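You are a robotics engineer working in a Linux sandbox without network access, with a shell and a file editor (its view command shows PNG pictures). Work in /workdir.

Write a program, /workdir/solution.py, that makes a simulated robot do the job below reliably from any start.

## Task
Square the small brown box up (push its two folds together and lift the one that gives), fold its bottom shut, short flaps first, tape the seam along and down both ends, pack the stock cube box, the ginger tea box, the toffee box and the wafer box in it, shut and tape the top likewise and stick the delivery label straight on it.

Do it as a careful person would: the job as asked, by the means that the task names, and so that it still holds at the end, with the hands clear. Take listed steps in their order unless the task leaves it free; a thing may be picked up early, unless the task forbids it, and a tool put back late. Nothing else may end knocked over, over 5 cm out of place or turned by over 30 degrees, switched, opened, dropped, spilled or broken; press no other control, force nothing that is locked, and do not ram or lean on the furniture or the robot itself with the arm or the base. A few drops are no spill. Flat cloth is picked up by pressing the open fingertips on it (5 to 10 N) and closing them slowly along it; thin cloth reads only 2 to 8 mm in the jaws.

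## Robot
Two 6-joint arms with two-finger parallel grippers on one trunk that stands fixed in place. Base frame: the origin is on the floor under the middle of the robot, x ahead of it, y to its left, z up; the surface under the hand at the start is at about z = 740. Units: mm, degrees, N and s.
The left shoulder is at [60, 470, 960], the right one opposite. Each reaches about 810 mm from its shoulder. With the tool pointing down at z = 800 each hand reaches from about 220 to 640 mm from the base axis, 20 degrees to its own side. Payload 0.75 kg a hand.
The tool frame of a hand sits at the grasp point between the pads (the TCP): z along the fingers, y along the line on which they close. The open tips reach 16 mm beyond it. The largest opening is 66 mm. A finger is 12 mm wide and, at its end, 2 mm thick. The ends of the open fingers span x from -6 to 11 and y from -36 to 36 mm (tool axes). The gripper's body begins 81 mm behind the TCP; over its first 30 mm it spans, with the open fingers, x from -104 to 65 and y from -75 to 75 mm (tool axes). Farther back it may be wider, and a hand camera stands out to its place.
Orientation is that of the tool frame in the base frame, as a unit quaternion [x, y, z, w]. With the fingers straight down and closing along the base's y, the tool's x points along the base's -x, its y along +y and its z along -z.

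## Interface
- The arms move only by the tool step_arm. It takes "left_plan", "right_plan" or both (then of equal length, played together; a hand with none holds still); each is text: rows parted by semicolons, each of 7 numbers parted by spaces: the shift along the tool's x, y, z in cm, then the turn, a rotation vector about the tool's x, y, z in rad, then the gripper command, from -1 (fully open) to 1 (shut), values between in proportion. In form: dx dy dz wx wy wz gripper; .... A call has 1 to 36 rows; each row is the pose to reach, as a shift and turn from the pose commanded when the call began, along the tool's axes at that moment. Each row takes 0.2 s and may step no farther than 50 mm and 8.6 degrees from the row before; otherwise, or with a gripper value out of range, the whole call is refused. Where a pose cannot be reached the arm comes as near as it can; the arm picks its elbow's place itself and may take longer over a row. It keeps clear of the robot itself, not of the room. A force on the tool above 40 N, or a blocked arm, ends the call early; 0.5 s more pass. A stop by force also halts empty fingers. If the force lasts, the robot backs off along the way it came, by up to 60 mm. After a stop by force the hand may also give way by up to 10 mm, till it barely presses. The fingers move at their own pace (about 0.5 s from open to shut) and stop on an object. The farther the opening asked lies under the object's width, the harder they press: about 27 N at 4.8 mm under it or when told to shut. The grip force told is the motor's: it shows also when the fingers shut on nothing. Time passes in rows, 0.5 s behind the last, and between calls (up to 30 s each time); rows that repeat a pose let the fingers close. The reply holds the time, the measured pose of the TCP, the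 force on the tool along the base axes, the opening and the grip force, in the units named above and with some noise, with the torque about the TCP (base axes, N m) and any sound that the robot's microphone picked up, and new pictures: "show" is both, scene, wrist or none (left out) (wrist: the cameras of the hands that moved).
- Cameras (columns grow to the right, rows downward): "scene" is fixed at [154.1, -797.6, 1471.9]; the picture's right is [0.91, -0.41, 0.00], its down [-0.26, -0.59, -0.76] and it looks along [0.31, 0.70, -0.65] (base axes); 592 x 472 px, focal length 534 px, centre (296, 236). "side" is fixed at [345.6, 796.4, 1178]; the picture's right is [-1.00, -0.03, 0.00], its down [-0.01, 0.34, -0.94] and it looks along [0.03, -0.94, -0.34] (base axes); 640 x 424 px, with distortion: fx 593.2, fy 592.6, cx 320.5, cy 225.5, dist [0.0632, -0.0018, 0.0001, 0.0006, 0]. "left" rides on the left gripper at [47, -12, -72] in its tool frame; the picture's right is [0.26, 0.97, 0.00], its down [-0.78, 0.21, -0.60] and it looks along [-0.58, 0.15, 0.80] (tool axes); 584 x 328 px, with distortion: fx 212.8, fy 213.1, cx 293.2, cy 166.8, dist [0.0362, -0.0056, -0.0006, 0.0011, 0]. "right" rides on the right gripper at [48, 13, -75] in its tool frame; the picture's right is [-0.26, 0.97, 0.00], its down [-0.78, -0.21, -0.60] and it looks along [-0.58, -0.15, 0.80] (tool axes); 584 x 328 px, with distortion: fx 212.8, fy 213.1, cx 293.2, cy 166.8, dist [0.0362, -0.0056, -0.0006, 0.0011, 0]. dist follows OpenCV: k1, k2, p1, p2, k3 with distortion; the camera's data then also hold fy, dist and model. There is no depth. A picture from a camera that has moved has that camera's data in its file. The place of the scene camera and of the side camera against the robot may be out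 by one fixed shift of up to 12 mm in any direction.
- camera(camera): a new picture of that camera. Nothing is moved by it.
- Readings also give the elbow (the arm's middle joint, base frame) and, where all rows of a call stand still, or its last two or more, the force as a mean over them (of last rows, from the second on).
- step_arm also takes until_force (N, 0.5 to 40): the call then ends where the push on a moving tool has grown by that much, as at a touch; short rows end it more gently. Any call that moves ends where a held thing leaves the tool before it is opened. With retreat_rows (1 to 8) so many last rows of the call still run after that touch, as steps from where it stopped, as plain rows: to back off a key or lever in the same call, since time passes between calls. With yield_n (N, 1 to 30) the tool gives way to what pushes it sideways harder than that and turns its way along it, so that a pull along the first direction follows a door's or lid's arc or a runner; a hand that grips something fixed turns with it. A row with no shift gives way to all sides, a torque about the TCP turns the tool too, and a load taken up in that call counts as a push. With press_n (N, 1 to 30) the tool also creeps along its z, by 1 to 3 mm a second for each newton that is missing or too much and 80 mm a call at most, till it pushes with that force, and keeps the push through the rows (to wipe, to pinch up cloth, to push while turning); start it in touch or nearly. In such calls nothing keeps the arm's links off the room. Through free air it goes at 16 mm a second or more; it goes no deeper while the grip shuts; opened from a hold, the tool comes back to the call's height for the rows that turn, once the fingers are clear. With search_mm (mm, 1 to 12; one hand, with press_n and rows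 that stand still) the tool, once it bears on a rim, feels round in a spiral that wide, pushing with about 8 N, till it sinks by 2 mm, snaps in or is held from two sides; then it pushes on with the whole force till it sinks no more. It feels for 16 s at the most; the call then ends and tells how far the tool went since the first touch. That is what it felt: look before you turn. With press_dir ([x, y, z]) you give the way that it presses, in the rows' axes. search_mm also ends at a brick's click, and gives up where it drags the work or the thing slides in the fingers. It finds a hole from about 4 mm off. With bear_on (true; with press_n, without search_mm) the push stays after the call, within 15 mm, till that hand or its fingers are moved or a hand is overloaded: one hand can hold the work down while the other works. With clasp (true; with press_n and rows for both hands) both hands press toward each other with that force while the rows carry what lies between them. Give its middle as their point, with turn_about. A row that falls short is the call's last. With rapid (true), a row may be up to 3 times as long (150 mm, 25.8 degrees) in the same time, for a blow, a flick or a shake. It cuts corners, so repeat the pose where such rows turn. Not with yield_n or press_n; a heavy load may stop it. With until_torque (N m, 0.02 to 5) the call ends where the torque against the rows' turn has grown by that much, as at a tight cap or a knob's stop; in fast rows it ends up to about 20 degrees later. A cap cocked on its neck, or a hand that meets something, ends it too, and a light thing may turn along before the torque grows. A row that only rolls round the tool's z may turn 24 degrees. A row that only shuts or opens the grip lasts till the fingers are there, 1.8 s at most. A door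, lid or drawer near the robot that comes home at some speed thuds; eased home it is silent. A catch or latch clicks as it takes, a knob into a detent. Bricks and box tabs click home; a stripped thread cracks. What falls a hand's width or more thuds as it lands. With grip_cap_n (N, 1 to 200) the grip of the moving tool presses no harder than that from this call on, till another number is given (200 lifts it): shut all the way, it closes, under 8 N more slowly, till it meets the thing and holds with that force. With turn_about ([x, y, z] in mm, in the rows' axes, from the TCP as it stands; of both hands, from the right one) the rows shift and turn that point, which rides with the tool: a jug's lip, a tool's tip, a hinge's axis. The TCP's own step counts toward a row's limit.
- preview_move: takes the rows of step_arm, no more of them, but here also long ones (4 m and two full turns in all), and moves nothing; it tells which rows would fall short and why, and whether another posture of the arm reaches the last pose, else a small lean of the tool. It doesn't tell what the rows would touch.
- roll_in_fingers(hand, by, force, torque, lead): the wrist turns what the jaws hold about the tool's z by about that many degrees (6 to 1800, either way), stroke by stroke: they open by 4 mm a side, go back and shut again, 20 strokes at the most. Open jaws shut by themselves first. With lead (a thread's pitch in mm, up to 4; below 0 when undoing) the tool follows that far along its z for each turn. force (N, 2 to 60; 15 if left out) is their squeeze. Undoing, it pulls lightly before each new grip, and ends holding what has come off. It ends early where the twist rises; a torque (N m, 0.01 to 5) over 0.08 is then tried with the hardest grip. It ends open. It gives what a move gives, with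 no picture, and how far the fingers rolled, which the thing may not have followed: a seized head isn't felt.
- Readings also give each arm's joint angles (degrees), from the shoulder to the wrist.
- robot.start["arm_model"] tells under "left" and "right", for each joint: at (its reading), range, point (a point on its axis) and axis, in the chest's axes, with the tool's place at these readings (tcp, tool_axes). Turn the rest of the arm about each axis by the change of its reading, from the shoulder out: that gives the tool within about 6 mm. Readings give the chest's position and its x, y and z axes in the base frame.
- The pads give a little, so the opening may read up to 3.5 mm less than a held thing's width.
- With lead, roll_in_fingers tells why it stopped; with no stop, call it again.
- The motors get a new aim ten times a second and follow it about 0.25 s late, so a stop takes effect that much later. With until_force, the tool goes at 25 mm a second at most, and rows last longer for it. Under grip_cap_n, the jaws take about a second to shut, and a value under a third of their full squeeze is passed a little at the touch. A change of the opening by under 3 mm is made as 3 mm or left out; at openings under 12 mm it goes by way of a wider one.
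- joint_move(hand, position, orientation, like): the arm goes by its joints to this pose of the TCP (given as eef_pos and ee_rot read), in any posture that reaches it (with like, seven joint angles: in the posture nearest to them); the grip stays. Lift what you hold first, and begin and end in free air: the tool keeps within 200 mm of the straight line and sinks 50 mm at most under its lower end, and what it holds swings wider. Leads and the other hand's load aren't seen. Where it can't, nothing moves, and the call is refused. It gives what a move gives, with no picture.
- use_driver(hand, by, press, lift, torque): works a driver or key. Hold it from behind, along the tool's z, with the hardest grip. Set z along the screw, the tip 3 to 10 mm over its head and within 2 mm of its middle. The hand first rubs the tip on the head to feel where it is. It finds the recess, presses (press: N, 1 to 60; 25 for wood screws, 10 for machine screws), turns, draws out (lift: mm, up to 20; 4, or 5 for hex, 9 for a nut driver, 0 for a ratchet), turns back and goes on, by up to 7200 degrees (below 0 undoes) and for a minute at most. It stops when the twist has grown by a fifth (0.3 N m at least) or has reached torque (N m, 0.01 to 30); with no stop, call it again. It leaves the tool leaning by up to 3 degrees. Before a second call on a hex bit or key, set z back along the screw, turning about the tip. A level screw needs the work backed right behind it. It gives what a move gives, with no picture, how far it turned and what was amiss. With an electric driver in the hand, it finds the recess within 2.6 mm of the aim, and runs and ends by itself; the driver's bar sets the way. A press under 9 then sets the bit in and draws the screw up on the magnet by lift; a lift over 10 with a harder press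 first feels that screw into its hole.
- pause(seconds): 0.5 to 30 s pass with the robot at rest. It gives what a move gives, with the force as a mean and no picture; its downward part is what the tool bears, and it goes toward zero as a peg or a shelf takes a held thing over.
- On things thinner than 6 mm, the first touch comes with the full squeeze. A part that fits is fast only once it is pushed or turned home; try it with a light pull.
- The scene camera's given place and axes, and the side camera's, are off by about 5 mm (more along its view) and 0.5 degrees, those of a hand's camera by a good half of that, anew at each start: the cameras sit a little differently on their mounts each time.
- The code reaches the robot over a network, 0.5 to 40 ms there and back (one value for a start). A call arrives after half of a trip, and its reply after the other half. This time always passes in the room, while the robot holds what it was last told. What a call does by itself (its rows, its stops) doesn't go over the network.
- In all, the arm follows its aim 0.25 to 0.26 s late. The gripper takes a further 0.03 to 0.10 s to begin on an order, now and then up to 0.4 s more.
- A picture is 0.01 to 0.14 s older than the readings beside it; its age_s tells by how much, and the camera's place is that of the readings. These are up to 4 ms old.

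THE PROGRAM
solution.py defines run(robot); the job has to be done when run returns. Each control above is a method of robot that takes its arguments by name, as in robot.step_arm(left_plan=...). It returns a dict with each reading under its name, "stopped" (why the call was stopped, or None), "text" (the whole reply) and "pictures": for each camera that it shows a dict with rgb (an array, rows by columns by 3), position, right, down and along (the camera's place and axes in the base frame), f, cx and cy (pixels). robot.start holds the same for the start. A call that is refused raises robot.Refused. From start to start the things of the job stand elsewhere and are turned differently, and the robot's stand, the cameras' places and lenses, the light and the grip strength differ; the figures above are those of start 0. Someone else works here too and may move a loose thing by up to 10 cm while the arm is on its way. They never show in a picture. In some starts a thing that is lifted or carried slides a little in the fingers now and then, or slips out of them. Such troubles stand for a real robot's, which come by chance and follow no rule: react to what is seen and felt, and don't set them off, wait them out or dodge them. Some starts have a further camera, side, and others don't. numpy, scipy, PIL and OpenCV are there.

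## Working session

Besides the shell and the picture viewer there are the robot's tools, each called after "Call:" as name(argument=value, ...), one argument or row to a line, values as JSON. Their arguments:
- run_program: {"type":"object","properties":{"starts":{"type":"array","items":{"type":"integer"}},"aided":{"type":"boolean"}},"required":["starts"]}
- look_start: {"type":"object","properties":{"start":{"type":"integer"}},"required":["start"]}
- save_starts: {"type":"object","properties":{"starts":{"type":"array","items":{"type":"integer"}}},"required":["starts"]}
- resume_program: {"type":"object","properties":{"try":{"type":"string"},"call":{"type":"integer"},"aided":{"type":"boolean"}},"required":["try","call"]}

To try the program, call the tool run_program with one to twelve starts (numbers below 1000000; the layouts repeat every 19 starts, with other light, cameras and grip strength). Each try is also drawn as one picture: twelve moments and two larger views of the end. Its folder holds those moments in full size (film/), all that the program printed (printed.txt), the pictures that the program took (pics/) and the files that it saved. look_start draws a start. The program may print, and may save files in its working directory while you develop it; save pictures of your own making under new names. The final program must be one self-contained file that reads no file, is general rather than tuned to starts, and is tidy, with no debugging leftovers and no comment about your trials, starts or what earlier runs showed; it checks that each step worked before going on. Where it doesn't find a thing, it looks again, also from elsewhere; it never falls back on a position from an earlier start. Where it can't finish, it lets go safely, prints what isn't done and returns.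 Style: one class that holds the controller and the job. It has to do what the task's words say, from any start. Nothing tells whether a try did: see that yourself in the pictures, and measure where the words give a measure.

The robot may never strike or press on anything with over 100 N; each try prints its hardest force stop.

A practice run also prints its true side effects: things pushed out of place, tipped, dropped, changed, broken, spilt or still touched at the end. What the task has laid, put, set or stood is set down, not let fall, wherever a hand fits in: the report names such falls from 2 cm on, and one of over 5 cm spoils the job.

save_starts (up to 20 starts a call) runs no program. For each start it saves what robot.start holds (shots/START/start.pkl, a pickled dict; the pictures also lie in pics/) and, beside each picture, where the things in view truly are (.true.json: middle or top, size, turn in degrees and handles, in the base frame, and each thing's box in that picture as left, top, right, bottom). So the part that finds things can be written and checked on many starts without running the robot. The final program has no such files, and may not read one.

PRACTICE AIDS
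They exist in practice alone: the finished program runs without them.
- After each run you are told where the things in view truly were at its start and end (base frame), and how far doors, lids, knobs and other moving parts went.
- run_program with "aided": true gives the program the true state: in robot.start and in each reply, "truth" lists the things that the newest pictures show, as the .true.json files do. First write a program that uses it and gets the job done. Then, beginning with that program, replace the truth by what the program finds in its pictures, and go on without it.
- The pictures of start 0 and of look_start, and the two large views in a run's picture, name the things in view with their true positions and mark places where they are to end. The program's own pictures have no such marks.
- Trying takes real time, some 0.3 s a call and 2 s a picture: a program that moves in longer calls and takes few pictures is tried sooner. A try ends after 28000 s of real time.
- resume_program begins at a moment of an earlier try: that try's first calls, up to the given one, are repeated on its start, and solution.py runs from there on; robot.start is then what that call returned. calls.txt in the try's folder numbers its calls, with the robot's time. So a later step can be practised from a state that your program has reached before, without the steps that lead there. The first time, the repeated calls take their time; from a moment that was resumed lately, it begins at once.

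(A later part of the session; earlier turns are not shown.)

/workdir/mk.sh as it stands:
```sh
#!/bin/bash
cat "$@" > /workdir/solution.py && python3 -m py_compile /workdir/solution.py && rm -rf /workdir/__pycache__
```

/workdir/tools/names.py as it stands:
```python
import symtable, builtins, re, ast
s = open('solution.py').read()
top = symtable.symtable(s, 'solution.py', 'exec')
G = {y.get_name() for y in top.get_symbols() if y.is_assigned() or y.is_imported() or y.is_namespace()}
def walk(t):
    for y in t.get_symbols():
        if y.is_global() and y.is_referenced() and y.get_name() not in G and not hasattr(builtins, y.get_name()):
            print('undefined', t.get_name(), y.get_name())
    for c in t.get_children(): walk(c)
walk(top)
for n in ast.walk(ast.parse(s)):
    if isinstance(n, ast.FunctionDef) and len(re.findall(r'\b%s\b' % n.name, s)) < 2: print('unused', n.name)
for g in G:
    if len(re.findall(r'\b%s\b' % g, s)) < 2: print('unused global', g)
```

```bash
cd /workdir && rm -rf bak/src100 && cp -r src bak/src100 && ./mk.sh src/*.py && cp solution.py bak/final100.py && python3 tools/names.py; wc -l solution.py; grep -n "open(\|pickle\|truth\|import " solution.py
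```

```text
unused run
unused __init__
unused global run
2370 solution.py
5:import itertools
6:import math
7:import re
8:from functools import partial
10:import cv2
11:import numpy as np
12:from scipy.ndimage import map_coordinates
13:from scipy.optimize import minimize
14:from scipy.spatial.transform import Rotation
```

Call:
run_program(
  starts=[235,236,237,238,239,240,241,242,243,244,245,246],
)

```text
start 235: the program ran to its end; ended at 1361 s after 486 calls; force stops 0; side effects: none; picture: runs/100_start235/film.png
truly, at the start (base frame, mm): small brown box middle [319.0, -153.0, 742.0], turned -80.0 degrees; stock cube box middle [330.0, 60.0, 755.0], turned -93.0 degrees; small brown box inside top [275.0, -161.0, 818.0], turned -80.0 degrees; ginger tea box middle [303.0, 259.0, 760.0], turned 74.0 degrees; toffee box middle [448.0, 64.0, 756.0], turned -40.0 degrees; wafer box middle [456.0, 219.0, 759.0], turned 21.0 degrees; delivery label middle [598.0, 136.0, 815.0], turned -113.0 degrees; small brown box left wall middle [313.0, -118.0, 748.0], turned to 2.0 degrees (shut 90.0, open 0.0); small brown box left top flap middle [397.0, -103.0, 748.0], turned to 0.0 degrees (shut 90.0, open 0.0); small brown box left bottom flap middle [229.0, -133.0, 748.0], turned to 0.0 degrees (shut 90.0, open 0.0); small brown box front top flap middle [407.0, -137.0, 742.0], turned to 0.0 degrees (shut 90.0, open 0.0); small brown box front bottom flap middle [232.0, -169.0, 742.0], turned to 0.0 degrees (shut 90.0, open 0.0); small brown box back wall middle [346.0, -300.0, 751.0], turned to 178.0 degrees (shut 90.0, open 0.0); small brown box back top flap middle [433.0, -285.0, 751.0], turned to 0.0 degrees (shut 90.0, open 0.0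); small brown box back bottom flap middle [259.0, -316.0, 751.0], turned to 0.0 degrees (shut 90.0, open 0.0); small brown box right wall middle [352.0, -335.0, 744.0], turned to 2.0 degrees (shut 90.0, open 0.0)
truly, at the end (base frame, mm): small brown box middle [410.0, -61.0, 792.0], turned -33.0 degrees; stock cube box middle [347.0, -65.0, 762.0], turned -33.0 degrees; small brown box inside top [368.0, -126.0, 748.0], turned -33.0 degrees; ginger tea box middle [393.0, -196.0, 767.0], turned 149.0 degrees; toffee box middle [303.0, -132.0, 763.0], turned 149.0 degrees; wafer box middle [431.0, -125.0, 766.0], turned 148.0 degrees; delivery label middle [367.0, -127.0, 845.0], turned -122.0 degrees; small brown box back top flap middle [347.0, -159.0, 843.0], turned to 90.2 degrees (shut 90.0, open 0.0); red tape gun middle [509.0, -471.0, 769.0], turned 21.0 degrees; small brown box back wall middle [327.0, -191.0, 792.0], turned to 90.1 degrees (shut 90.0, open 0.0); small brown box right top flap middle [430.0, -166.0, 839.0], turned to 90.0 degrees (shut 90.0, open 0.0); small brown box right wall middle [463.0, -187.0, 792.0], turned to 89.9 degrees (shut 90.0, open 0.0); small brown box left top flap middle [306.0, -87.0, 839.0], turned to 90.0 degrees (shut 90.0, open 0.0); small brown box front top flap middle [389.0, -94.0, 843.0], turned to 90.3 degrees (shut 90.0, open 0.0)
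truly, parts that move: small brown box left wall turns from 90 (shut) to 0 (open) degrees: 2 at the start, 2 to 91.2 on the way, 89.9 at the end; small brown box left top flap turns from 90 (shut) to 0 (open) degrees: 0 at the start, 0 to 123.7 on the way, 90 at the end; small brown box left bottom flap turns from 90 (shut) to 0 (open) degrees: 0 at the start, 0 to 124.3 on the way, 89.7 at the end; small brown box front top flap turns from 90 (shut) to 0 (open) degrees: 0 at the start, -25.2 to 90.3 on the way, 90.3 at the end; small brown box front bottom flap turns from 90 (shut) to 0 (open) degrees: 0 at the start, -1 to 90.3 on the way, 90 at the end; small brown box back wall turns from 90 (shut) to 0 (open) degrees: 178 at the start, 88.8 to 178 on the way, 90.1 at the end; small brown box back top flap turns from 90 (shut) to 0 (open) degrees: 0 at the start, -25.6 to 90.3 on the way, 90.2 at the end; small brown box back bottom flap turns from 90 (shut) to 0 (open) degrees: 0 at the start, -7.3 to 90.3 on the way, 90 at the end
The box is packed, taped and labelled.

start 236: the program ran to its end; ended at 1422 s after 515 calls; force stops 0; side effects: none; picture: runs/100_start236/film.png
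truly, at the start (base frame, mm): small brown box middle [414.0, -150.0, 742.0], turned -74.0 degrees; stock cube box middle [296.0, 34.0, 755.0], turned 15.0 degrees; small brown box inside top [371.0, -163.0, 818.0], turned -74.0 degrees; ginger tea box middle [241.0, 159.0, 760.0], turned -3.0 degrees; toffee box middle [415.0, 35.0, 756.0], turned -84.0 degrees; wafer box middle [404.0, 218.0, 759.0], turned 154.0 degrees; delivery label middle [540.0, 58.0, 815.0], turned -55.0 degrees; small brown box left bottom flap middle [322.0, -140.0, 748.0], turned to 0.0 degrees (shut 90.0, open 0.0); label feeder middle [561.0, 73.0, 777.0], turned -55.0 degrees; small brown box front bottom flap middle [328.0, -175.0, 742.0], turned to 0.0 degrees (shut 90.0, open 0.0); small brown box left wall middle [404.0, -116.0, 748.0], turned to 2.0 degrees (shut 90.0, open 0.0); small brown box left top flap middle [485.0, -93.0, 748.0], turned to 0.0 degrees (shut 90.0, open 0.0); small brown box back bottom flap middle [371.0, -319.0, 751.0], turned to 0.0 degrees (shut 90.0, open 0.0); small brown box back wall middle [456.0, -294.0, 751.0], turned to 178.0 degrees (shut 90.0, open 0.0); small brown box front top flap middle [499.0, -125.0, 742.0], turned to 0.0 degrees (shut 90.0, open 0.0); small brown box right bottom flap middle [384.0, -352.0, 744.0], turned to -0.0 degrees (shut 90.0, open 0.0)
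truly, at the end (base frame, mm): small brown box middle [320.0, -144.0, 792.0], turned -1.0 degrees; stock cube box middle [267.0, -179.0, 762.0], turned -1.0 degrees; small brown box inside top [319.0, -221.0, 748.0], turned -1.0 degrees; ginger tea box middle [372.0, -268.0, 767.0], turned -177.0 degrees; toffee box middle [265.0, -261.0, 763.0], turned 179.0 degrees; wafer box middle [368.0, -185.0, 766.0], turned -180.0 degrees; delivery label middle [318.0, -196.0, 845.0], turned -91.0 degrees; small brown box back top flap middle [318.0, -260.0, 843.0], turned to 90.2 degrees (shut 90.0, open 0.0); small brown box back wall middle [318.0, -298.0, 792.0], turned to 90.1 degrees (shut 90.0, open 0.0); small brown box left top flap middle [245.0, -220.0, 839.0], turned to 90.0 degrees (shut 90.0, open 0.0); small brown box right top flap middle [393.0, -223.0, 839.0], turned to 90.0 degrees (shut 90.0, open 0.0); small brown box front top flap middle [320.0, -183.0, 843.0], turned to 90.3 degrees (shut 90.0, open 0.0); red tape gun middle [440.0, -515.0, 769.0], turned -2.0 degrees; small brown box left wall middle [207.0, -219.0, 792.0], turned to 89.9 degrees (shut 90.0, open 0.0); small brown box right wall middle [431.0, -223.0, 792.0], turned to 89.9 degrees (shut 90.0, open 0.0); small brown box back bottom flap middle [318.0, -260.0, 742.0], turned to 90.0 degrees (shut 90.0, open 0.0)
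truly, parts that move: small brown box left bottom flap turns from 90 (shut) to 0 (open) degrees: 0 at the start, 0 to 124 on the way, 89.7 at the end; small brown box front bottom flap turns from 90 (shut) to 0 (open) degrees: 0 at the start, -1.2 to 90.3 on the way, 90 at the end; small brown box left wall turns from 90 (shut) to 0 (open) degrees: 2 at the start, 2 to 90 on the way, 89.9 at the end; small brown box left top flap turns from 90 (shut) to 0 (open) degrees: 0 at the start, 0 to 122.4 on the way, 90 at the end; small brown box back bottom flap turns from 90 (shut) to 0 (open) degrees: 0 at the start, -10.2 to 90.3 on the way, 90 at the end; small brown box back wall turns from 90 (shut) to 0 (open) degrees: 178 at the start, 90 to 178 on the way, 90.1 at the end; small brown box front top flap turns from 90 (shut) to 0 (open) degrees: 0 at the start, -24.1 to 90.3 on the way, 90.3 at the end; small brown box right bottom flap turns from 90 (shut) to 0 (open) degrees: -0 at the start, -0 to 124.3 on the way, 89.7 at the end
The box is packed, taped and labelled.

start 237: the program ran to its end; ended at 1346 s after 483 calls; force stops 0; side effects: none; picture: runs/100_start237/film.png
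truly, at the start (base frame, mm): small brown box middle [405.0, -105.0, 742.0], turned -84.0 degrees; stock cube box middle [408.0, 68.0, 755.0], turned 171.0 degrees; small brown box inside top [360.0, -110.0, 818.0], turned -84.0 degrees; ginger tea box middle [328.0, 271.0, 760.0], turned 85.0 degrees; toffee box middle [442.0, 170.0, 756.0], turned 96.0 degrees; wafer box middle [589.0, 260.0, 759.0], turned -172.0 degrees; delivery label middle [610.0, 132.0, 815.0], turned -111.0 degrees; small brown box left bottom flap middle [316.0, -79.0, 748.0], turned to 0.0 degrees (shut 90.0, open 0.0); small brown box front bottom flap middle [316.0, -114.0, 742.0], turned to 0.0 degrees (shut 90.0, open 0.0); small brown box left wall middle [401.0, -70.0, 748.0], turned to 2.0 degrees (shut 90.0, open 0.0); small brown box back bottom flap middle [332.0, -264.0, 751.0], turned to 0.0 degrees (shut 90.0, open 0.0); small brown box back wall middle [420.0, -254.0, 751.0], turned to 178.0 degrees (shut 90.0, open 0.0); small brown box left top flap middle [485.0, -61.0, 748.0], turned to 0.0 degrees (shut 90.0, open 0.0); small brown box front top flap middle [493.0, -96.0, 742.0], turned to 0.0 degrees (shut 90.0, open 0.0); small brown box back top flap middle [509.0, -245.0, 751.0], turned to 0.0 degrees (shut 90.0, open 0.0); label feeder middle [634.0, 123.0, 777.0], turned -111.0 degrees
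truly, at the end (base frame, mm): small brown box middle [411.0, -54.0, 792.0], turned -37.0 degrees; stock cube box middle [352.0, -47.0, 762.0], turned -37.0 degrees; small brown box inside top [365.0, -116.0, 748.0], turned -37.0 degrees; ginger tea box middle [437.0, -108.0, 767.0], turned 143.0 degrees; toffee box middle [305.0, -114.0, 763.0], turned -36.0 degrees; wafer box middle [388.0, -179.0, 766.0], turned 140.0 degrees; delivery label middle [368.0, -116.0, 845.0], turned -127.0 degrees; small brown box back top flap middle [342.0, -147.0, 843.0], turned to 90.2 degrees (shut 90.0, open 0.0); small brown box back wall middle [319.0, -177.0, 792.0], turned to 90.2 degrees (shut 90.0, open 0.0); small brown box right top flap middle [424.0, -160.0, 839.0], turned to 90.0 degrees (shut 90.0, open 0.0); small brown box right wall middle [454.0, -183.0, 792.0], turned to 89.8 degrees (shut 90.0, open 0.0); red tape gun middle [565.0, -412.0, 769.0], turned 18.0 degrees
truly, parts that move: small brown box left bottom flap turns from 90 (shut) to 0 (open) degrees: 0 at the start, 0 to 130.3 on the way, 89.7 at the end; small brown box front bottom flap turns from 90 (shut) to 0 (open) degrees: 0 at the start, -1.5 to 90.3 on the way, 90 at the end; small brown box left wall turns from 90 (shut) to 0 (open) degrees: 2 at the start, 2 to 90.5 on the way, 89.8 at the end; small brown box back bottom flap turns from 90 (shut) to 0 (open) degrees: 0 at the start, -11.6 to 90.3 on the way, 90 at the end; small brown box back wall turns from 90 (shut) to 0 (open) degrees: 178 at the start, 89.5 to 178 on the way, 90.2 at the end; small brown box left top flap turns from 90 (shut) to 0 (open) degrees: 0 at the start, 0 to 124.5 on the way, 90 at the end; small brown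 box front top flap turns from 90 (shut) to 0 (open) degrees: 0 at the start, -23.5 to 90.3 on the way, 90.3 at the end; small brown box back top flap turns from 90 (shut) to 0 (open) degrees: 0 at the start, -25.1 to 90.3 on the way, 90.2 at the end
The box is packed, taped and labelled.

start 238: the program ran to its end; ended at 1320 s after 467 calls; force stops 0; side effects: none; picture: runs/100_start238/film.png
truly, at the start (base frame, mm): small brown box middle [375.0, -153.0, 742.0], turned -73.0 degrees; stock cube box middle [352.0, 87.0, 755.0], turned -107.0 degrees; small brown box inside top [332.0, -166.0, 818.0], turned -73.0 degrees; ginger tea box middle [336.0, 238.0, 760.0], turned -14.0 degrees; toffee box middle [447.0, 103.0, 756.0], turned 51.0 degrees; wafer box middle [561.0, -25.0, 759.0], turned -152.0 degrees; delivery label middle [570.0, 118.0, 815.0], turned -63.0 degrees; small brown box left bottom flap middle [283.0, -144.0, 748.0], turned to 0.0 degrees (shut 90.0, open 0.0); small brown box left wall middle [365.0, -120.0, 748.0], turned to 2.0 degrees (shut 90.0, open 0.0); small brown box front bottom flap middle [290.0, -179.0, 742.0], turned to 0.0 degrees (shut 90.0, open 0.0); small brown box left top flap middle [446.0, -95.0, 748.0], turned to 0.0 degrees (shut 90.0, open 0.0); small brown box front top flap middle [460.0, -128.0, 742.0], turned to 0.0 degrees (shut 90.0, open 0.0); small brown box back bottom flap middle [333.0, -322.0, 751.0], turned to 0.0 degrees (shut 90.0, open 0.0); small brown box back wall middle [418.0, -297.0, 751.0], turned to 178.0 degrees (shut 90.0, open 0.0); small brown box right bottom flap middle [346.0, -355.0, 744.0], turned to -0.0 degrees (shut 90.0, open 0.0); small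 brown box right wall middle [428.0, -331.0, 744.0], turned to 2.0 degrees (shut 90.0, open 0.0)
truly, at the end (base frame, mm): small brown box middle [409.0, -55.0, 792.0], turned -32.0 degrees; stock cube box middle [350.0, -59.0, 762.0], turned -32.0 degrees; small brown box inside top [368.0, -120.0, 748.0], turned -32.0 degrees; ginger tea box middle [433.0, -106.0, 767.0], turned 149.0 degrees; toffee box middle [308.0, -127.0, 763.0], turned -31.0 degrees; wafer box middle [390.0, -180.0, 766.0], turned 146.0 degrees; delivery label middle [362.0, -116.0, 845.0], turned -122.0 degrees; red tape gun middle [424.0, -502.0, 769.0], turned 2.0 degrees; small brown box back top flap middle [347.0, -153.0, 843.0], turned to 90.2 degrees (shut 90.0, open 0.0); small brown box back wall middle [327.0, -185.0, 792.0], turned to 90.1 degrees (shut 90.0, open 0.0); small brown box right top flap middle [430.0, -159.0, 839.0], turned to 90.0 degrees (shut 90.0, open 0.0); small brown box right wall middle [462.0, -180.0, 792.0], turned to 89.9 degrees (shut 90.0, open 0.0); small brown box left top flap middle [306.0, -81.0, 839.0], turned to 90.0 degrees (shut 90.0, open 0.0); small brown box front top flap middle [388.0, -87.0, 843.0], turned to 90.3 degrees (shut 90.0, open 0.0)
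truly, parts that move: small brown box left bottom flap turns from 90 (shut) to 0 (open) degrees: 0 at the start, 0 to 126.6 on the way, 89.7 at the end; small brown box left wall turns from 90 (shut) to 0 (open) degrees: 2 at the start, 2 to 89.9 on the way, 89.9 at the end; small brown box front bottom flap turns from 90 (shut) to 0 (open) degrees: 0 at the start, -1.5 to 90.3 on the way, 90 at the end; small brown box left top flap turns from 90 (shut) to 0 (open) degrees: 0 at the start, 0 to 124.2 on the way, 90 at the end; small brown box front top flap turns from 90 (shut) to 0 (open) degrees: 0 at the start, -23.2 to 90.3 on the way, 90.3 at the end; small brown box back bottom flap turns from 90 (shut) to 0 (open) degrees: 0 at the start, -9.8 to 90.3 on the way, 90 at the end; small brown box back wall turns from 90 (shut) to 0 (open) degrees: 178 at the start, 90.1 to 178 on the way, 90.1 at the end; small brown box right bottom flap turns from 90 (shut) to 0 (open) degrees: -0 at the start, -0 to 123.8 on the way, 89.7 at the end
The box is packed, taped and labelled.

start 239: the program ran to its end; ended at 1453 s after 524 calls; force stops 0; side effects: none; picture: runs/100_start239/film.png
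truly, at the start (base frame, mm): small brown box middle [399.0, -94.0, 742.0], turned -107.0 degrees; stock cube box middle [231.0, 85.0, 755.0], turned 1.0 degrees; small brown box inside top [356.0, -81.0, 818.0], turned -107.0 degrees; ginger tea box middle [359.0, 99.0, 760.0], turned 164.0 degrees; toffee box middle [330.0, 294.0, 756.0], turned -62.0 degrees; wafer box middle [295.0, 193.0, 759.0], turned -5.0 degrees; delivery label middle [482.0, 155.0, 815.0], turned -61.0 degrees; small brown box front bottom flap middle [314.0, -68.0, 742.0], turned to 0.0 degrees (shut 90.0, open 0.0); small brown box left bottom flap middle [328.0, -36.0, 748.0], turned to 0.0 degrees (shut 90.0, open 0.0); small brown box left wall middle [409.0, -61.0, 748.0], turned to 2.0 degrees (shut 90.0, open 0.0); small brown box back bottom flap middle [270.0, -211.0, 751.0], turned to 0.0 degrees (shut 90.0, open 0.0); small brown box back wall middle [355.0, -237.0, 751.0], turned to 178.0 degrees (shut 90.0, open 0.0); small brown box right bottom flap middle [263.0, -246.0, 744.0], turned to -0.0 degrees (shut 90.0, open 0.0); small brown box right wall middle [344.0, -271.0, 744.0], turned to 2.0 degrees (shut 90.0, open 0.0); small brown box front top flap middle [484.0, -121.0, 742.0], turned to 0.0 degrees (shut 90.0, open 0.0); small brown box left top flap middle [491.0, -86.0, 748.0], turned to 0.0 degrees (shut 90.0, open 0.0)
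truly, at the end (base frame, mm): small brown box middle [394.0, -47.0, 792.0], turned -33.0 degrees; stock cube box middle [335.0, -47.0, 762.0], turned 147.0 degrees; small brown box inside top [352.0, -111.0, 748.0], turned -33.0 degrees; ginger tea box middle [415.0, -105.0, 767.0], turned -32.0 degrees; toffee box middle [290.0, -119.0, 763.0], turned 147.0 degrees; wafer box middle [373.0, -173.0, 766.0], turned 143.0 degrees; delivery label middle [354.0, -109.0, 845.0], turned -124.0 degrees; red tape gun middle [377.0, -498.0, 769.0], turned 3.0 degrees; small brown box back top flap middle [331.0, -144.0, 843.0], turned to 90.2 degrees (shut 90.0, open 0.0); small brown box back wall middle [310.0, -175.0, 792.0], turned to 90.2 degrees (shut 90.0, open 0.0); small brown box right wall middle [446.0, -173.0, 792.0], turned to 89.8 degrees (shut 90.0, open 0.0)
truly, parts that move: small brown box front bottom flap turns from 90 (shut) to 0 (open) degrees: 0 at the start, -1.4 to 90.3 on the way, 90 at the end; small brown box left bottom flap turns from 90 (shut) to 0 (open) degrees: 0 at the start, 0 to 119.8 on the way, 89.7 at the end; small brown box left wall turns from 90 (shut) to 0 (open) degrees: 2 at the start, 2 to 91.9 on the way, 89.8 at the end; small brown box back bottom flap turns from 90 (shut) to 0 (open) degrees: 0 at the start, -9.6 to 90.3 on the way, 90 at the end; small brown box back wall turns from 90 (shut) to 0 (open) degrees: 178 at the start, 88.1 to 178 on the way, 90.2 at the end; small brown box right bottom flap turns from 90 (shut) to 0 (open) degrees: -0 at the start, -0 to 120.2 on the way, 89.7 at the end; small brown box right wall turns from 90 (shut) to 0 (open) degrees: 2 at the start, 2 to 91.9 on the way, 89.8 at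 the end; small brown box front top flap turns from 90 (shut) to 0 (open) degrees: 0 at the start, -23.8 to 90.3 on the way, 90.3 at the end
The box is packed, taped and labelled.

start 240: the program ran to its end; ended at 1313 s after 464 calls; force stops 0; side effects: none; picture: runs/100_start240/film.png
truly, at the start (base frame, mm): small brown box middle [375.0, -162.0, 742.0], turned -86.0 degrees; stock cube box middle [292.0, -3.0, 755.0], turned 175.0 degrees; small brown box inside top [331.0, -165.0, 818.0], turned -86.0 degrees; ginger tea box middle [338.0, 165.0, 760.0], turned -4.0 degrees; toffee box middle [424.0, 55.0, 756.0], turned 36.0 degrees; wafer box middle [282.0, 277.0, 759.0], turned 164.0 degrees; delivery label middle [543.0, 120.0, 815.0], turned -65.0 degrees; small brown box left wall middle [373.0, -127.0, 748.0], turned to 2.0 degrees (shut 90.0, open 0.0); small brown box left bottom flap middle [288.0, -133.0, 748.0], turned to 0.0 degrees (shut 90.0, open 0.0); small brown box front bottom flap middle [286.0, -168.0, 742.0], turned to 0.0 degrees (shut 90.0, open 0.0); small brown box left top flap middle [457.0, -121.0, 748.0], turned to 0.0 degrees (shut 90.0, open 0.0); small brown box front top flap middle [464.0, -155.0, 742.0], turned to 0.0 degrees (shut 90.0, open 0.0); small brown box back wall middle [386.0, -311.0, 751.0], turned to 178.0 degrees (shut 90.0, open 0.0); small brown box back bottom flap middle [297.0, -317.0, 751.0], turned to 0.0 degrees (shut 90.0, open 0.0); small brown box back top flap middle [474.0, -305.0, 751.0], turned to 0.0 degrees (shut 90.0, open 0.0); red tape gun middle [403.0, -520.0, 769.0], turned 9.0 degrees
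truly, at the end (base frame, mm): small brown box middle [401.0, -61.0, 792.0], turned -34.0 degrees; stock cube box middle [337.0, -62.0, 762.0], turned -34.0 degrees; small brown box inside top [358.0, -125.0, 748.0], turned -34.0 degrees; ginger tea box middle [427.0, -116.0, 767.0], turned 146.0 degrees; toffee box middle [296.0, -132.0, 763.0], turned 148.0 degrees; wafer box middle [380.0, -186.0, 766.0], turned -31.0 degrees; delivery label middle [356.0, -122.0, 845.0], turned -123.0 degrees; red tape gun middle [411.0, -521.0, 769.0], turned 8.0 degrees; small brown box back top flap middle [338.0, -157.0, 843.0], turned to 90.2 degrees (shut 90.0, open 0.0); small brown box back wall middle [316.0, -189.0, 792.0], turned to 90.3 degrees (shut 90.0, open 0.0); small brown box right top flap middle [420.0, -166.0, 839.0], turned to 90.0 degrees (shut 90.0, open 0.0); small brown box right wall middle [452.0, -187.0, 792.0], turned to 89.7 degrees (shut 90.0, open 0.0); small brown box front top flap middle [380.0, -92.0, 843.0], turned to 90.3 degrees (shut 90.0, open 0.0); small brown box left top flap middle [297.0, -84.0, 839.0], turned to 90.0 degrees (shut 90.0, open 0.0)
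truly, parts that move: small brown box left wall turns from 90 (shut) to 0 (open) degrees: 2 at the start, 2 to 90 on the way, 89.7 at the end; small brown box left bottom flap turns from 90 (shut) to 0 (open) degrees: 0 at the start, 0 to 127.5 on the way, 89.7 at the end; small brown box front bottom flap turns from 90 (shut) to 0 (open) degrees: 0 at the start, -1.5 to 90.3 on the way, 90 at the end; small brown box left top flap turns from 90 (shut) to 0 (open) degrees: 0 at the start, 0 to 125.9 on the way, 90 at the end; small brown box front top flap turns from 90 (shut) to 0 (open) degrees: 0 at the start, -25.1 to 90.3 on the way, 90.3 at the end; small brown box back wall turns from 90 (shut) to 0 (open) degrees: 178 at the start, 90 to 178 on the way, 90.3 at the end; small brown box back bottom flap turns from 90 (shut) to 0 (open) degrees: 0 at the start, -11.4 to 90.3 on the way, 90 at the end; small brown box back top flap turns from 90 (shut) to 0 (open) degrees: 0 at the start, -25.5 to 90.3 on the way, 90.2 at the end
The box is packed, taped and labelled.

start 241: the program ran to its end; ended at 1427 s after 520 calls; force stops 0; side effects: none; picture: runs/100_start241/film.png
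truly, at the start (base frame, mm): small brown box middle [414.0, -236.0, 742.0], turned -106.0 degrees; stock cube box middle [299.0, -31.0, 755.0], turned -13.0 degrees; small brown box inside top [371.0, -224.0, 818.0], turned -106.0 degrees; ginger tea box middle [273.0, 90.0, 760.0], turned 53.0 degrees; toffee box middle [449.0, -19.0, 756.0], turned 66.0 degrees; wafer box middle [518.0, 146.0, 759.0], turned -11.0 degrees; delivery label middle [596.0, 19.0, 815.0], turned -91.0 degrees; small brown box left bottom flap middle [342.0, -179.0, 748.0], turned to 0.0 degrees (shut 90.0, open 0.0); small brown box front bottom flap middle [328.0, -211.0, 742.0], turned to 0.0 degrees (shut 90.0, open 0.0); small brown box left wall middle [424.0, -202.0, 748.0], turned to 2.0 degrees (shut 90.0, open 0.0); small brown box back bottom flap middle [287.0, -355.0, 751.0], turned to 0.0 degrees (shut 90.0, open 0.0); small brown box back wall middle [372.0, -380.0, 751.0], turned to 178.0 degrees (shut 90.0, open 0.0); small brown box right bottom flap middle [281.0, -390.0, 744.0], turned to -0.0 degrees (shut 90.0, open 0.0); small brown box left top flap middle [505.0, -226.0, 748.0], turned to 0.0 degrees (shut 90.0, open 0.0); small brown box front top flap middle [499.0, -261.0, 742.0], turned to 0.0 degrees (shut 90.0, open 0.0); small brown box right wall middle [362.0, -414.0, 744.0], turned to 2.0 degrees (shut 90.0, open 0.0)
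truly, at the end (base frame, mm): small brown box middle [377.0, -56.0, 792.0], turned -30.0 degrees; stock cube box middle [316.0, -59.0, 762.0], turned 150.0 degrees; small brown box inside top [338.0, -122.0, 748.0], turned -30.0 degrees; ginger tea box middle [362.0, -183.0, 767.0], turned -30.0 degrees; toffee box middle [277.0, -130.0, 763.0], turned -28.0 degrees; wafer box middle [398.0, -118.0, 766.0], turned -29.0 degrees; delivery label middle [333.0, -126.0, 845.0], turned -119.0 degrees; small brown box back top flap middle [319.0, -156.0, 843.0], turned to 90.2 degrees (shut 90.0, open 0.0); red tape gun middle [394.0, -666.0, 769.0], turned 20.0 degrees; small brown box back wall middle [300.0, -189.0, 792.0], turned to 90.2 degrees (shut 90.0, open 0.0); small brown box right top flap middle [402.0, -160.0, 839.0], turned to 90.0 degrees (shut 90.0, open 0.0); small brown box right wall middle [435.0, -179.0, 792.0], turned to 89.8 degrees (shut 90.0, open 0.0); small brown box front top flap middle [358.0, -89.0, 843.0], turned to 90.3 degrees (shut 90.0, open 0.0); small brown box left top flap middle [275.0, -85.0, 839.0], turned to 90.0 degrees (shut 90.0, open 0.0)
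truly, parts that move: small brown box left bottom flap turns from 90 (shut) to 0 (open) degrees: 0 at the start, 0 to 130.5 on the way, 89.7 at the end; small brown box front bottom flap turns from 90 (shut) to 0 (open) degrees: 0 at the start, -1.5 to 90.3 on the way, 90 at the end; small brown box left wall turns from 90 (shut) to 0 (open) degrees: 2 at the start, 2 to 89.9 on the way, 89.8 at the end; small brown box back bottom flap turns from 90 (shut) to 0 (open) degrees: 0 at the start, -11.5 to 90.3 on the way, 90 at the end; small brown box back wall turns from 90 (shut) to 0 (open) degrees: 178 at the start, 90.1 to 178 on the way, 90.2 at the end; small brown box right bottom flap turns from 90 (shut) to 0 (open) degrees: -0 at the start, -0 to 122.8 on the way, 89.7 at the end; small brown box left top flap turns from 90 (shut) to 0 (open) degrees: 0 at the start, 0 to 121.1 on the way, 90 at the end; small brown box front top flap turns from 90 (shut) to 0 (open) degrees: 0 at the start, -24.4 to 90.3 on the way, 90.3 at the end
Could not square the box: the right hand cannot get at its work.
The box is packed, taped and labelled.

start 242: the program ran to its end; ended at 1318 s after 464 calls; force stops 0; side effects: none; picture: runs/100_start242/film.png
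truly, at the start (base frame, mm): small brown box middle [390.0, -75.0, 742.0], turned -90.0 degrees; stock cube box middle [315.0, 94.0, 755.0], turned -118.0 degrees; small brown box inside top [345.0, -75.0, 818.0], turned -90.0 degrees; ginger tea box middle [398.0, 232.0, 760.0], turned 9.0 degrees; toffee box middle [455.0, 147.0, 756.0], turned -86.0 degrees; wafer box middle [436.0, 321.0, 759.0], turned 7.0 degrees; delivery label middle [545.0, 180.0, 815.0], turned -90.0 degrees; small brown box left wall middle [390.0, -40.0, 748.0], turned to 2.0 degrees (shut 90.0, open 0.0); small brown box left bottom flap middle [305.0, -40.0, 748.0], turned to 0.0 degrees (shut 90.0, open 0.0); small brown box front bottom flap middle [301.0, -75.0, 742.0], turned to 0.0 degrees (shut 90.0, open 0.0); small brown box left top flap middle [475.0, -40.0, 748.0], turned to 0.0 degrees (shut 90.0, open 0.0); small brown box front top flap middle [479.0, -75.0, 742.0], turned to 0.0 degrees (shut 90.0, open 0.0); small brown box back wall middle [390.0, -225.0, 751.0], turned to 178.0 degrees (shut 90.0, open 0.0); small brown box back bottom flap middle [301.0, -225.0, 751.0], turned to 0.0 degrees (shut 90.0, open 0.0); small brown box right bottom flap middle [305.0, -260.0, 744.0], turned to -0.0 degrees (shut 90.0, open 0.0); small brown box right wall middle [390.0, -260.0, 744.0], turned to 2.0 degrees (shut 90.0, open 0.0)
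truly, at the end (base frame, mm): small brown box middle [402.0, -51.0, 792.0], turned -32.0 degrees; stock cube box middle [345.0, -57.0, 762.0], turned -32.0 degrees; small brown box inside top [361.0, -116.0, 748.0], turned -32.0 degrees; ginger tea box middle [424.0, -104.0, 767.0], turned -31.0 degrees; toffee box middle [299.0, -124.0, 763.0], turned -33.0 degrees; wafer box middle [384.0, -175.0, 766.0], turned 148.0 degrees; delivery label middle [358.0, -114.0, 845.0], turned -126.0 degrees; red tape gun middle [417.0, -486.0, 769.0], turned 9.0 degrees; small brown box back top flap middle [340.0, -149.0, 843.0], turned to 90.2 degrees (shut 90.0, open 0.0); small brown box back wall middle [320.0, -182.0, 792.0], turned to 90.2 degrees (shut 90.0, open 0.0); small brown box right top flap middle [423.0, -156.0, 839.0], turned to 90.0 degrees (shut 90.0, open 0.0); small brown box right wall middle [455.0, -176.0, 792.0], turned to 89.8 degrees (shut 90.0, open 0.0); small brown box front top flap middle [381.0, -84.0, 843.0], turned to 90.3 degrees (shut 90.0, open 0.0); small brown box left top flap middle [299.0, -77.0, 839.0], turned to 90.0 degrees (shut 90.0, open 0.0)
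truly, parts that move: small brown box left wall turns from 90 (shut) to 0 (open) degrees: 2 at the start, 2 to 93.7 on the way, 89.8 at the end; small brown box left bottom flap turns from 90 (shut) to 0 (open) degrees: 0 at the start, 0 to 123.5 on the way, 89.7 at the end; small brown box front bottom flap turns from 90 (shut) to 0 (open) degrees: 0 at the start, -1.4 to 90.3 on the way, 90 at the end; small brown box left top flap turns from 90 (shut) to 0 (open) degrees: 0 at the start, 0 to 117.6 on the way, 90 at the end; small brown box front top flap turns from 90 (shut) to 0 (open) degrees: 0 at the start, -19.4 to 90.3 on the way, 90.3 at the end; small brown box back wall turns from 90 (shut) to 0 (open) degrees: 178 at the start, 86.3 to 178 on the way, 90.2 at the end; small brown box back bottom flap turns from 90 (shut) to 0 (open) degrees: 0 at the start, -10.9 to 90.3 on the way, 90 at the end; small brown box right bottom flap turns from 90 (shut) to 0 (open) degrees: -0 at the start, -0 to 126.6 on the way, 89.7 at the end
The box is packed, taped and labelled.

start 243: the program ran to its end; ended at 1829 s after 682 calls; force stops 1, the hardest at 43 N; side effects: none; picture: runs/100_start243/film.png
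truly, at the start (base frame, mm): stock cube box middle [253.0, 12.0, 755.0], turned 117.0 degrees; small brown box inside top [227.0, -202.0, 818.0], turned -76.0 degrees; ginger tea box middle [280.0, 212.0, 760.0], turned -116.0 degrees; toffee box middle [389.0, -7.0, 756.0], turned -14.0 degrees; wafer box middle [370.0, 105.0, 759.0], turned -82.0 degrees; delivery label middle [529.0, -11.0, 815.0], turned -86.0 degrees; small brown box back top flap middle [392.0, -315.0, 751.0], turned to 0.0 degrees (shut 90.0, open 0.0); small brown box back wall middle [306.0, -337.0, 751.0], turned to 178.0 degrees (shut 90.0, open 0.0); small brown box right top flap middle [397.0, -350.0, 744.0], turned to -0.0 degrees (shut 90.0, open 0.0); small brown box right wall middle [314.0, -371.0, 744.0], turned to 2.0 degrees (shut 90.0, open 0.0); small brown box front top flap middle [356.0, -170.0, 742.0], turned to 0.0 degrees (shut 90.0, open 0.0); small brown box left top flap middle [344.0, -137.0, 748.0], turned to 0.0 degrees (shut 90.0, open 0.0); small brown box left wall middle [262.0, -157.0, 748.0], turned to 2.0 degrees (shut 90.0, open 0.0); small brown box back bottom flap middle [220.0, -358.0, 751.0], turned to 0.0 degrees (shut 90.0, open 0.0); label feeder middle [555.0, -9.0, 777.0], turned -86.0 degrees; small brown box right bottom flap middle [232.0, -391.0, 744.0], turned to -0.0 degrees (shut 90.0, open 0.0)
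truly, at the end (base frame, mm): small brown box middle [316.0, -146.0, 792.0], turned -1.0 degrees; stock cube box middle [266.0, -179.0, 762.0], turned -2.0 degrees; small brown box inside top [314.0, -223.0, 748.0], turned -1.0 degrees; ginger tea box middle [372.0, -271.0, 767.0], turned 2.0 degrees; toffee box middle [266.0, -260.0, 763.0], turned -1.0 degrees; wafer box middle [373.0, -185.0, 766.0], turned -1.0 degrees; delivery label middle [330.0, -215.0, 845.0], turned -90.0 degrees; small brown box back top flap middle [314.0, -261.0, 843.0], turned to 90.3 degrees (shut 90.0, open 0.0); small brown box back wall middle [313.0, -300.0, 792.0], turned to 90.5 degrees (shut 90.0, open 0.0); small brown box left top flap middle [241.0, -221.0, 839.0], turned to 89.9 degrees (shut 90.0, open 0.0); small brown box right top flap middle [388.0, -225.0, 839.0], turned to 89.9 degrees (shut 90.0, open 0.0); red tape gun middle [413.0, -554.0, 769.0], turned 22.0 degrees; small brown box front top flap middle [315.0, -184.0, 843.0], turned to 90.3 degrees (shut 90.0, open 0.0); small brown box left wall middle [202.0, -220.0, 792.0], turned to 89.5 degrees (shut 90.0, open 0.0); small brown box right wall middle [426.0, -226.0, 792.0], turned to 89.5 degrees (shut 90.0, open 0.0); small brown box back bottom flap middle [314.0, -261.0, 742.0], turned to 90.0 degrees (shut 90.0, open 0.0)
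truly, parts that move: small brown box back top flap turns from 90 (shut) to 0 (open) degrees: 0 at the start, -24.7 to 90.3 on the way, 90.3 at the end; small brown box back wall turns from 90 (shut) to 0 (open) degrees: 178 at the start, 87.9 to 178 on the way, 90.5 at the end; small brown box right top flap turns from 90 (shut) to 0 (open) degrees: -0 at the start, -0 to 120.5 on the way, 89.9 at the end; small brown box right wall turns from 90 (shut) to 0 (open) degrees: 2 at the start, 2 to 92.1 on the way, 89.5 at the end; small brown box front top flap turns from 90 (shut) to 0 (open) degrees: 0 at the start, -22.7 to 90.3 on the way, 90.3 at the end; small brown box left top flap turns from 90 (shut) to 0 (open) degrees: 0 at the start, 0 to 116.4 on the way, 89.9 at the end; small brown box left wall turns from 90 (shut) to 0 (open) degrees: 2 at the start, 2 to 92.1 on the way, 89.5 at the end; small brown box back bottom flap turns from 90 (shut) to 0 (open) degrees: 0 at the start, -10.6 to 90.3 on the way, 90 at the end
Could not find the things: the pictures of the flat box do not agree.
Could not find the things: the pictures of the flat box do not agree.
Could not pack 2 of the goods: a move was stopped in row 8 (right hand): the held thing left the tool; the commanded pose is now the measured one.
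Could not pack 4 of the goods: a move was stopped in row 5 (left hand): the held thing left the tool; the commanded pose is now the measured one.
Could not shut and tape the top: a move was stopped in row 1 (right hand): the held thing left the tool; the commanded pose is now the measured one.
The box is packed, taped and labelled.

start 244: the program ran to its end; ended at 1547 s after 555 calls; force stops 0; side effects: none; picture: runs/100_start244/film.png
truly, at the start (base frame, mm): small brown box middle [385.0, -172.0, 742.0], turned -81.0 degrees; stock cube box middle [573.0, -47.0, 755.0], turned -34.0 degrees; small brown box inside top [341.0, -179.0, 818.0], turned -81.0 degrees; ginger tea box middle [416.0, 98.0, 760.0], turned -3.0 degrees; toffee box middle [485.0, 173.0, 756.0], turned -11.0 degrees; wafer box middle [441.0, 8.0, 759.0], turned 174.0 degrees; delivery label middle [642.0, 94.0, 815.0], turned -89.0 degrees; small brown box back wall middle [409.0, -320.0, 751.0], turned to 178.0 degrees (shut 90.0, open 0.0); small brown box back top flap middle [496.0, -306.0, 751.0], turned to 0.0 degrees (shut 90.0, open 0.0); small brown box left wall middle [379.0, -137.0, 748.0], turned to 2.0 degrees (shut 90.0, open 0.0); small brown box front top flap middle [473.0, -158.0, 742.0], turned to 0.0 degrees (shut 90.0, open 0.0); small brown box right wall middle [414.0, -355.0, 744.0], turned to 2.0 degrees (shut 90.0, open 0.0); small brown box back bottom flap middle [321.0, -334.0, 751.0], turned to 0.0 degrees (shut 90.0, open 0.0); small brown box left top flap middle [463.0, -124.0, 748.0], turned to 0.0 degrees (shut 90.0, open 0.0); small brown box right top flap middle [498.0, -341.0, 744.0], turned to -0.0 degrees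 (shut 90.0, open 0.0); small brown box front bottom flap middle [297.0, -186.0, 742.0], turned to 0.0 degrees (shut 90.0, open 0.0)
truly, at the end (base frame, mm): small brown box middle [433.0, -49.0, 792.0], turned -34.0 degrees; stock cube box middle [372.0, -49.0, 762.0], turned 148.0 degrees; small brown box inside top [391.0, -113.0, 748.0], turned -34.0 degrees; ginger tea box middle [460.0, -104.0, 767.0], turned 143.0 degrees; toffee box middle [327.0, -120.0, 763.0], turned -34.0 degrees; wafer box middle [410.0, -174.0, 766.0], turned -35.0 degrees; delivery label middle [385.0, -116.0, 845.0], turned -124.0 degrees; small brown box back top flap middle [369.0, -145.0, 843.0], turned to 90.2 degrees (shut 90.0, open 0.0); small brown box back wall middle [348.0, -177.0, 792.0], turned to 90.2 degrees (shut 90.0, open 0.0); small brown box right top flap middle [452.0, -154.0, 839.0], turned to 89.9 degrees (shut 90.0, open 0.0); small brown box right wall middle [484.0, -175.0, 792.0], turned to 89.8 degrees (shut 90.0, open 0.0)
truly, parts that move: small brown box back wall turns from 90 (shut) to 0 (open) degrees: 178 at the start, 90.2 to 178 on the way, 90.2 at the end; small brown box back top flap turns from 90 (shut) to 0 (open) degrees: 0 at the start, -24.3 to 90.3 on the way, 90.2 at the end; small brown box left wall turns from 90 (shut) to 0 (open) degrees: 2 at the start, 2 to 89.8 on the way, 89.8 at the end; small brown box front top flap turns from 90 (shut) to 0 (open) degrees: 0 at the start, -22.2 to 90.3 on the way, 90.3 at the end; small brown box right wall turns from 90 (shut) to 0 (open) degrees: 2 at the start, 2 to 89.8 on the way, 89.8 at the end; small brown box back bottom flap turns from 90 (shut) to 0 (open) degrees: 0 at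 the start, -11.1 to 90.3 on the way, 90 at the end; small brown box left top flap turns from 90 (shut) to 0 (open) degrees: 0 at the start, 0 to 118.8 on the way, 89.9 at the end; small brown box right top flap turns from 90 (shut) to 0 (open) degrees: -0 at the start, -0 to 121.3 on the way, 89.9 at the end
The box is packed, taped and labelled.

start 245: the program ran to its end; ended at 1568 s after 575 calls; force stops 0; side effects: none; picture: runs/100_start245/film.png
truly, at the start (base frame, mm): small brown box middle [460.0, -143.0, 742.0], turned -124.0 degrees; stock cube box middle [283.0, -21.0, 755.0], turned 27.0 degrees; small brown box inside top [423.0, -118.0, 818.0], turned -124.0 degrees; ginger tea box middle [271.0, 144.0, 760.0], turned -119.0 degrees; toffee box middle [459.0, 93.0, 756.0], turned 177.0 degrees; wafer box middle [428.0, 205.0, 759.0], turned 154.0 degrees; delivery label middle [566.0, 138.0, 815.0], turned -107.0 degrees; small brown box front bottom flap middle [387.0, -93.0, 742.0], turned to 0.0 degrees (shut 90.0, open 0.0); small brown box left bottom flap middle [410.0, -66.0, 748.0], turned to 0.0 degrees (shut 90.0, open 0.0); small brown box back bottom flap middle [303.0, -217.0, 751.0], turned to 0.0 degrees (shut 90.0, open 0.0); small brown box left wall middle [480.0, -113.0, 748.0], turned to 2.0 degrees (shut 90.0, open 0.0); small brown box right bottom flap middle [287.0, -249.0, 744.0], turned to -0.0 degrees (shut 90.0, open 0.0); small brown box back wall middle [377.0, -267.0, 751.0], turned to 178.0 degrees (shut 90.0, open 0.0); small brown box right wall middle [357.0, -296.0, 744.0], turned to 2.0 degrees (shut 90.0, open 0.0); small brown box left top flap middle [551.0, -161.0,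 748.0], turned to 0.0 degrees (shut 90.0, open 0.0); small brown box front top flap middle [534.0, -192.0, 742.0], turned to 0.0 degrees (shut 90.0, open 0.0)
truly, at the end (base frame, mm): small brown box middle [398.0, -50.0, 792.0], turned -34.0 degrees; stock cube box middle [332.0, -53.0, 762.0], turned -33.0 degrees; small brown box inside top [356.0, -114.0, 748.0], turned -34.0 degrees; ginger tea box middle [416.0, -103.0, 767.0], turned 148.0 degrees; toffee box middle [292.0, -121.0, 763.0], turned 147.0 degrees; wafer box middle [375.0, -175.0, 766.0], turned 144.0 degrees; delivery label middle [358.0, -115.0, 845.0], turned -125.0 degrees; small brown box back top flap middle [334.0, -146.0, 843.0], turned to 90.3 degrees (shut 90.0, open 0.0); red tape gun middle [506.0, -494.0, 769.0], turned 21.0 degrees; small brown box back wall middle [313.0, -178.0, 792.0], turned to 90.2 degrees (shut 90.0, open 0.0); small brown box right top flap middle [417.0, -155.0, 839.0], turned to 90.0 degrees (shut 90.0, open 0.0); small brown box right wall middle [449.0, -176.0, 792.0], turned to 89.8 degrees (shut 90.0, open 0.0); small brown box front top flap middle [377.0, -82.0, 843.0], turned to 90.3 degrees (shut 90.0, open 0.0); small brown box left top flap middle [294.0, -73.0, 839.0], turned to 90.0 degrees (shut 90.0, open 0.0)
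truly, parts that move: small brown box front bottom flap turns from 90 (shut) to 0 (open) degrees: 0 at the start, -1.5 to 90.3 on the way, 90 at the end; small brown box left bottom flap turns from 90 (shut) to 0 (open) degrees: 0 at the start, 0 to 123.3 on the way, 89.7 at the end; small brown box back bottom flap turns from 90 (shut) to 0 (open) degrees: 0 at the start, -9.9 to 90.3 on the way, 90 at the end; small brown box left wall turns from 90 (shut) to 0 (open) degrees: 2 at the start, 2 to 93.8 on the way, 89.8 at the end; small brown box right bottom flap turns from 90 (shut) to 0 (open) degrees: -0 at the start, -0 to 121.4 on the way, 89.7 at the end; small brown box back wall turns from 90 (shut) to 0 (open) degrees: 178 at the start, 86.3 to 178 on the way, 90.2 at the end; small brown box right wall turns from 90 (shut) to 0 (open) degrees: 2 at the start, 2 to 93.7 on the way, 89.8 at the end; small brown box left top flap turns from 90 (shut) to 0 (open) degrees: 0 at the start, 0 to 119.7 on the way, 90 at the end
Could not shut and tape its bottom: a move is out of reach.
The box is packed, taped and labelled.

start 246: the program ran to its end; ended at 1296 s after 462 calls; force stops 0; side effects: none; picture: runs/100_start246/film.png
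truly, at the start (base frame, mm): small brown box middle [397.0, -169.0, 742.0], turned -91.0 degrees; stock cube box middle [330.0, 8.0, 755.0], turned -89.0 degrees; small brown box inside top [353.0, -168.0, 818.0], turned -91.0 degrees; ginger tea box middle [351.0, 223.0, 760.0], turned -37.0 degrees; toffee box middle [477.0, 22.0, 756.0], turned 29.0 degrees; wafer box middle [470.0, 142.0, 759.0], turned 71.0 degrees; delivery label middle [614.0, 124.0, 815.0], turned -114.0 degrees; small brown box back wall middle [394.0, -319.0, 751.0], turned to 178.0 degrees (shut 90.0, open 0.0); small brown box back bottom flap middle [305.0, -317.0, 751.0], turned to 0.0 degrees (shut 90.0, open 0.0); small brown box right wall middle [394.0, -355.0, 744.0], turned to 2.0 degrees (shut 90.0, open 0.0); small brown box back top flap middle [483.0, -321.0, 751.0], turned to 0.0 degrees (shut 90.0, open 0.0); small brown box right bottom flap middle [309.0, -353.0, 744.0], turned to -0.0 degrees (shut 90.0, open 0.0); small brown box right top flap middle [478.0, -356.0, 744.0], turned to -0.0 degrees (shut 90.0, open 0.0); small brown box left wall middle [398.0, -134.0, 748.0], turned to 2.0 degrees (shut 90.0, open 0.0); small brown box front bottom flap middle [309.0, -167.0, 742.0], turned to 0.0 degrees (shut 90.0, open 0.0); small brown box front top flap middle [486.0, -171.0, 742.0], turned to 0.0 degrees (shut 90.0, open 0.0)
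truly, at the end (base frame, mm): small brown box middle [409.0, -56.0, 792.0], turned -35.0 degrees; stock cube box middle [350.0, -55.0, 762.0], turned 143.0 degrees; small brown box inside top [365.0, -118.0, 748.0], turned -35.0 degrees; ginger tea box middle [383.0, -185.0, 767.0], turned -31.0 degrees; toffee box middle [302.0, -124.0, 763.0], turned 146.0 degrees; wafer box middle [430.0, -119.0, 766.0], turned 145.0 degrees; delivery label middle [365.0, -117.0, 845.0], turned -126.0 degrees; red tape gun middle [459.0, -558.0, 769.0], turned 30.0 degrees; small brown box back top flap middle [343.0, -150.0, 843.0], turned to 90.2 degrees (shut 90.0, open 0.0); small brown box back wall middle [321.0, -181.0, 792.0], turned to 90.3 degrees (shut 90.0, open 0.0); small brown box right top flap middle [425.0, -161.0, 839.0], turned to 90.0 degrees (shut 90.0, open 0.0); small brown box right wall middle [456.0, -184.0, 792.0], turned to 89.7 degrees (shut 90.0, open 0.0); small brown box front top flap middle [387.0, -87.0, 843.0], turned to 90.3 degrees (shut 90.0, open 0.0); small brown box left top flap middle [305.0, -76.0, 839.0], turned to 90.0 degrees (shut 90.0, open 0.0)
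truly, parts that move: small brown box back wall turns from 90 (shut) to 0 (open) degrees: 178 at the start, 90 to 178 on the way, 90.3 at the end; small brown box back bottom flap turns from 90 (shut) to 0 (open) degrees: 0 at the start, -10.1 to 90.3 on the way, 90 at the end; small brown box right wall turns from 90 (shut) to 0 (open) degrees: 2 at the start, 2 to 90 on the way, 89.7 at the end; small brown box back top flap turns from 90 (shut) to 0 (open) degrees: 0 at the start, -25.6 to 90.3 on the way, 90.2 at the end; small brown box right bottom flap turns from 90 (shut) to 0 (open) degrees: -0 at the start, -0 to 125.9 on the way, 89.7 at the end; small brown box right top flap turns from 90 (shut) to 0 (open) degrees: -0 at the start, -0 to 124.9 on the way, 90 at the end; small brown box left wall turns from 90 (shut) to 0 (open) degrees: 2 at the start, 2 to 90.1 on the way, 89.7 at the end; small brown box front bottom flap turns from 90 (shut) to 0 (open) degrees: 0 at the start, -1.4 to 90.3 on the way, 90 at the end
The box is packed, taped and labelled.
```

```bash
cd /workdir && python3 tools/tapesheet.py 100 && ls view/tape_100*; cat tools/tapesheet.py; cat runs/100_start243/printed.txt; grep -n -i "force\|stopped" runs/100_start243/calls.txt | head -20; head -5 runs/100_start243/calls.txt
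```

```text
view/tape_100_0.png
view/tape_100_1.png
"""contact sheet: the tape checks (bottom, top) and the last look at the label, from the pictures that a try took"""
import sys, glob, json, numpy as np, cv2
def row(d):
    shots = [(p, json.load(open(p[:-3] + 'json'))) for p in sorted(glob.glob(d + '/pics/*_right.png'))]
    out = []
    # a tape check has its target 22 degrees below the axis, 180..280 mm off; seam checks aim at the top's height
    def target(c, z):
        v = np.cos(np.radians(22)) * np.array(c['along']) + np.sin(np.radians(22)) * np.array(c['down'])
        s = (z - c['position'][2]) / v[2]
        return np.array(c['position']) + s * v, s
    end = len(shots) - 2
    for top in (846, 920):
        found = None
        for k in range(end):
            for n in (1, 2, 3):
                for m in (1, 2, 3):
                    if k + n + m >= len(shots): continue
                    (a, sa), (b, sb), (c, sc) = target(shots[k][1], top - 21.5), target(shots[k + n][1], top), target(shots[k + n + m][1], top - 21.5)
                    if all(140 < s < 330 for s in (sa, sb, sc)) and 150 < a[0] - c[0] < 260 and np.linalg.norm((a + c) / 2 - b) < 60 and np.linalg.norm(b[:2] - [355, -120]) < 80:
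                        if found is None or k > found[0]: found = (k, k + n, k + n + m)
        out = ([cv2.imread(shots[k][0])[110:, 130:460] for k in found] if found else [np.zeros((218, 330, 3), np.uint8)] * 3) + out
        end = found[0] - 25 if found else end
    out.append(cv2.imread(shots[-1][0])[:218, 130:460])
    im = np.hstack([cv2.resize(o, (260, 172), interpolation=cv2.INTER_AREA) for o in out])
    cv2.putText(im, d.split('start')[1], (2, 16), 0, .6, (0, 255, 255), 2)
    return im
dirs = [d for d in sorted(glob.glob('runs/%s_start*' % sys.argv[1])) if len(sys.argv) < 3 or d.split('start')[1] in sys.argv[2:]]
for i in range(0, len(dirs), 6):
    cv2.imwrite('view/tape_%s_%d.png' % (sys.argv[1], i // 6), np.vstack([row(d) for d in dirs[i:i + 6]]))
Could not find the things: the pictures of the flat box do not agree.
Could not find the things: the pictures of the flat box do not agree.
Could not pack 2 of the goods: a move was stopped in row 8 (right hand): the held thing left the tool; the commanded pose is now the measured one.
Could not pack 4 of the goods: a move was stopped in row 5 (left hand): the held thing left the tool; the commanded pose is now the measured one.
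Could not shut and tape the top: a move was stopped in row 1 (right hand): the held thing left the tool; the commanded pose is now the measured one.
The box is packed, taped and labelled.
1 2.2 s step_arm
2 4.1 s step_arm
3 5.0 s step_arm
4 5.0 s camera
5 5.2 s camera
```

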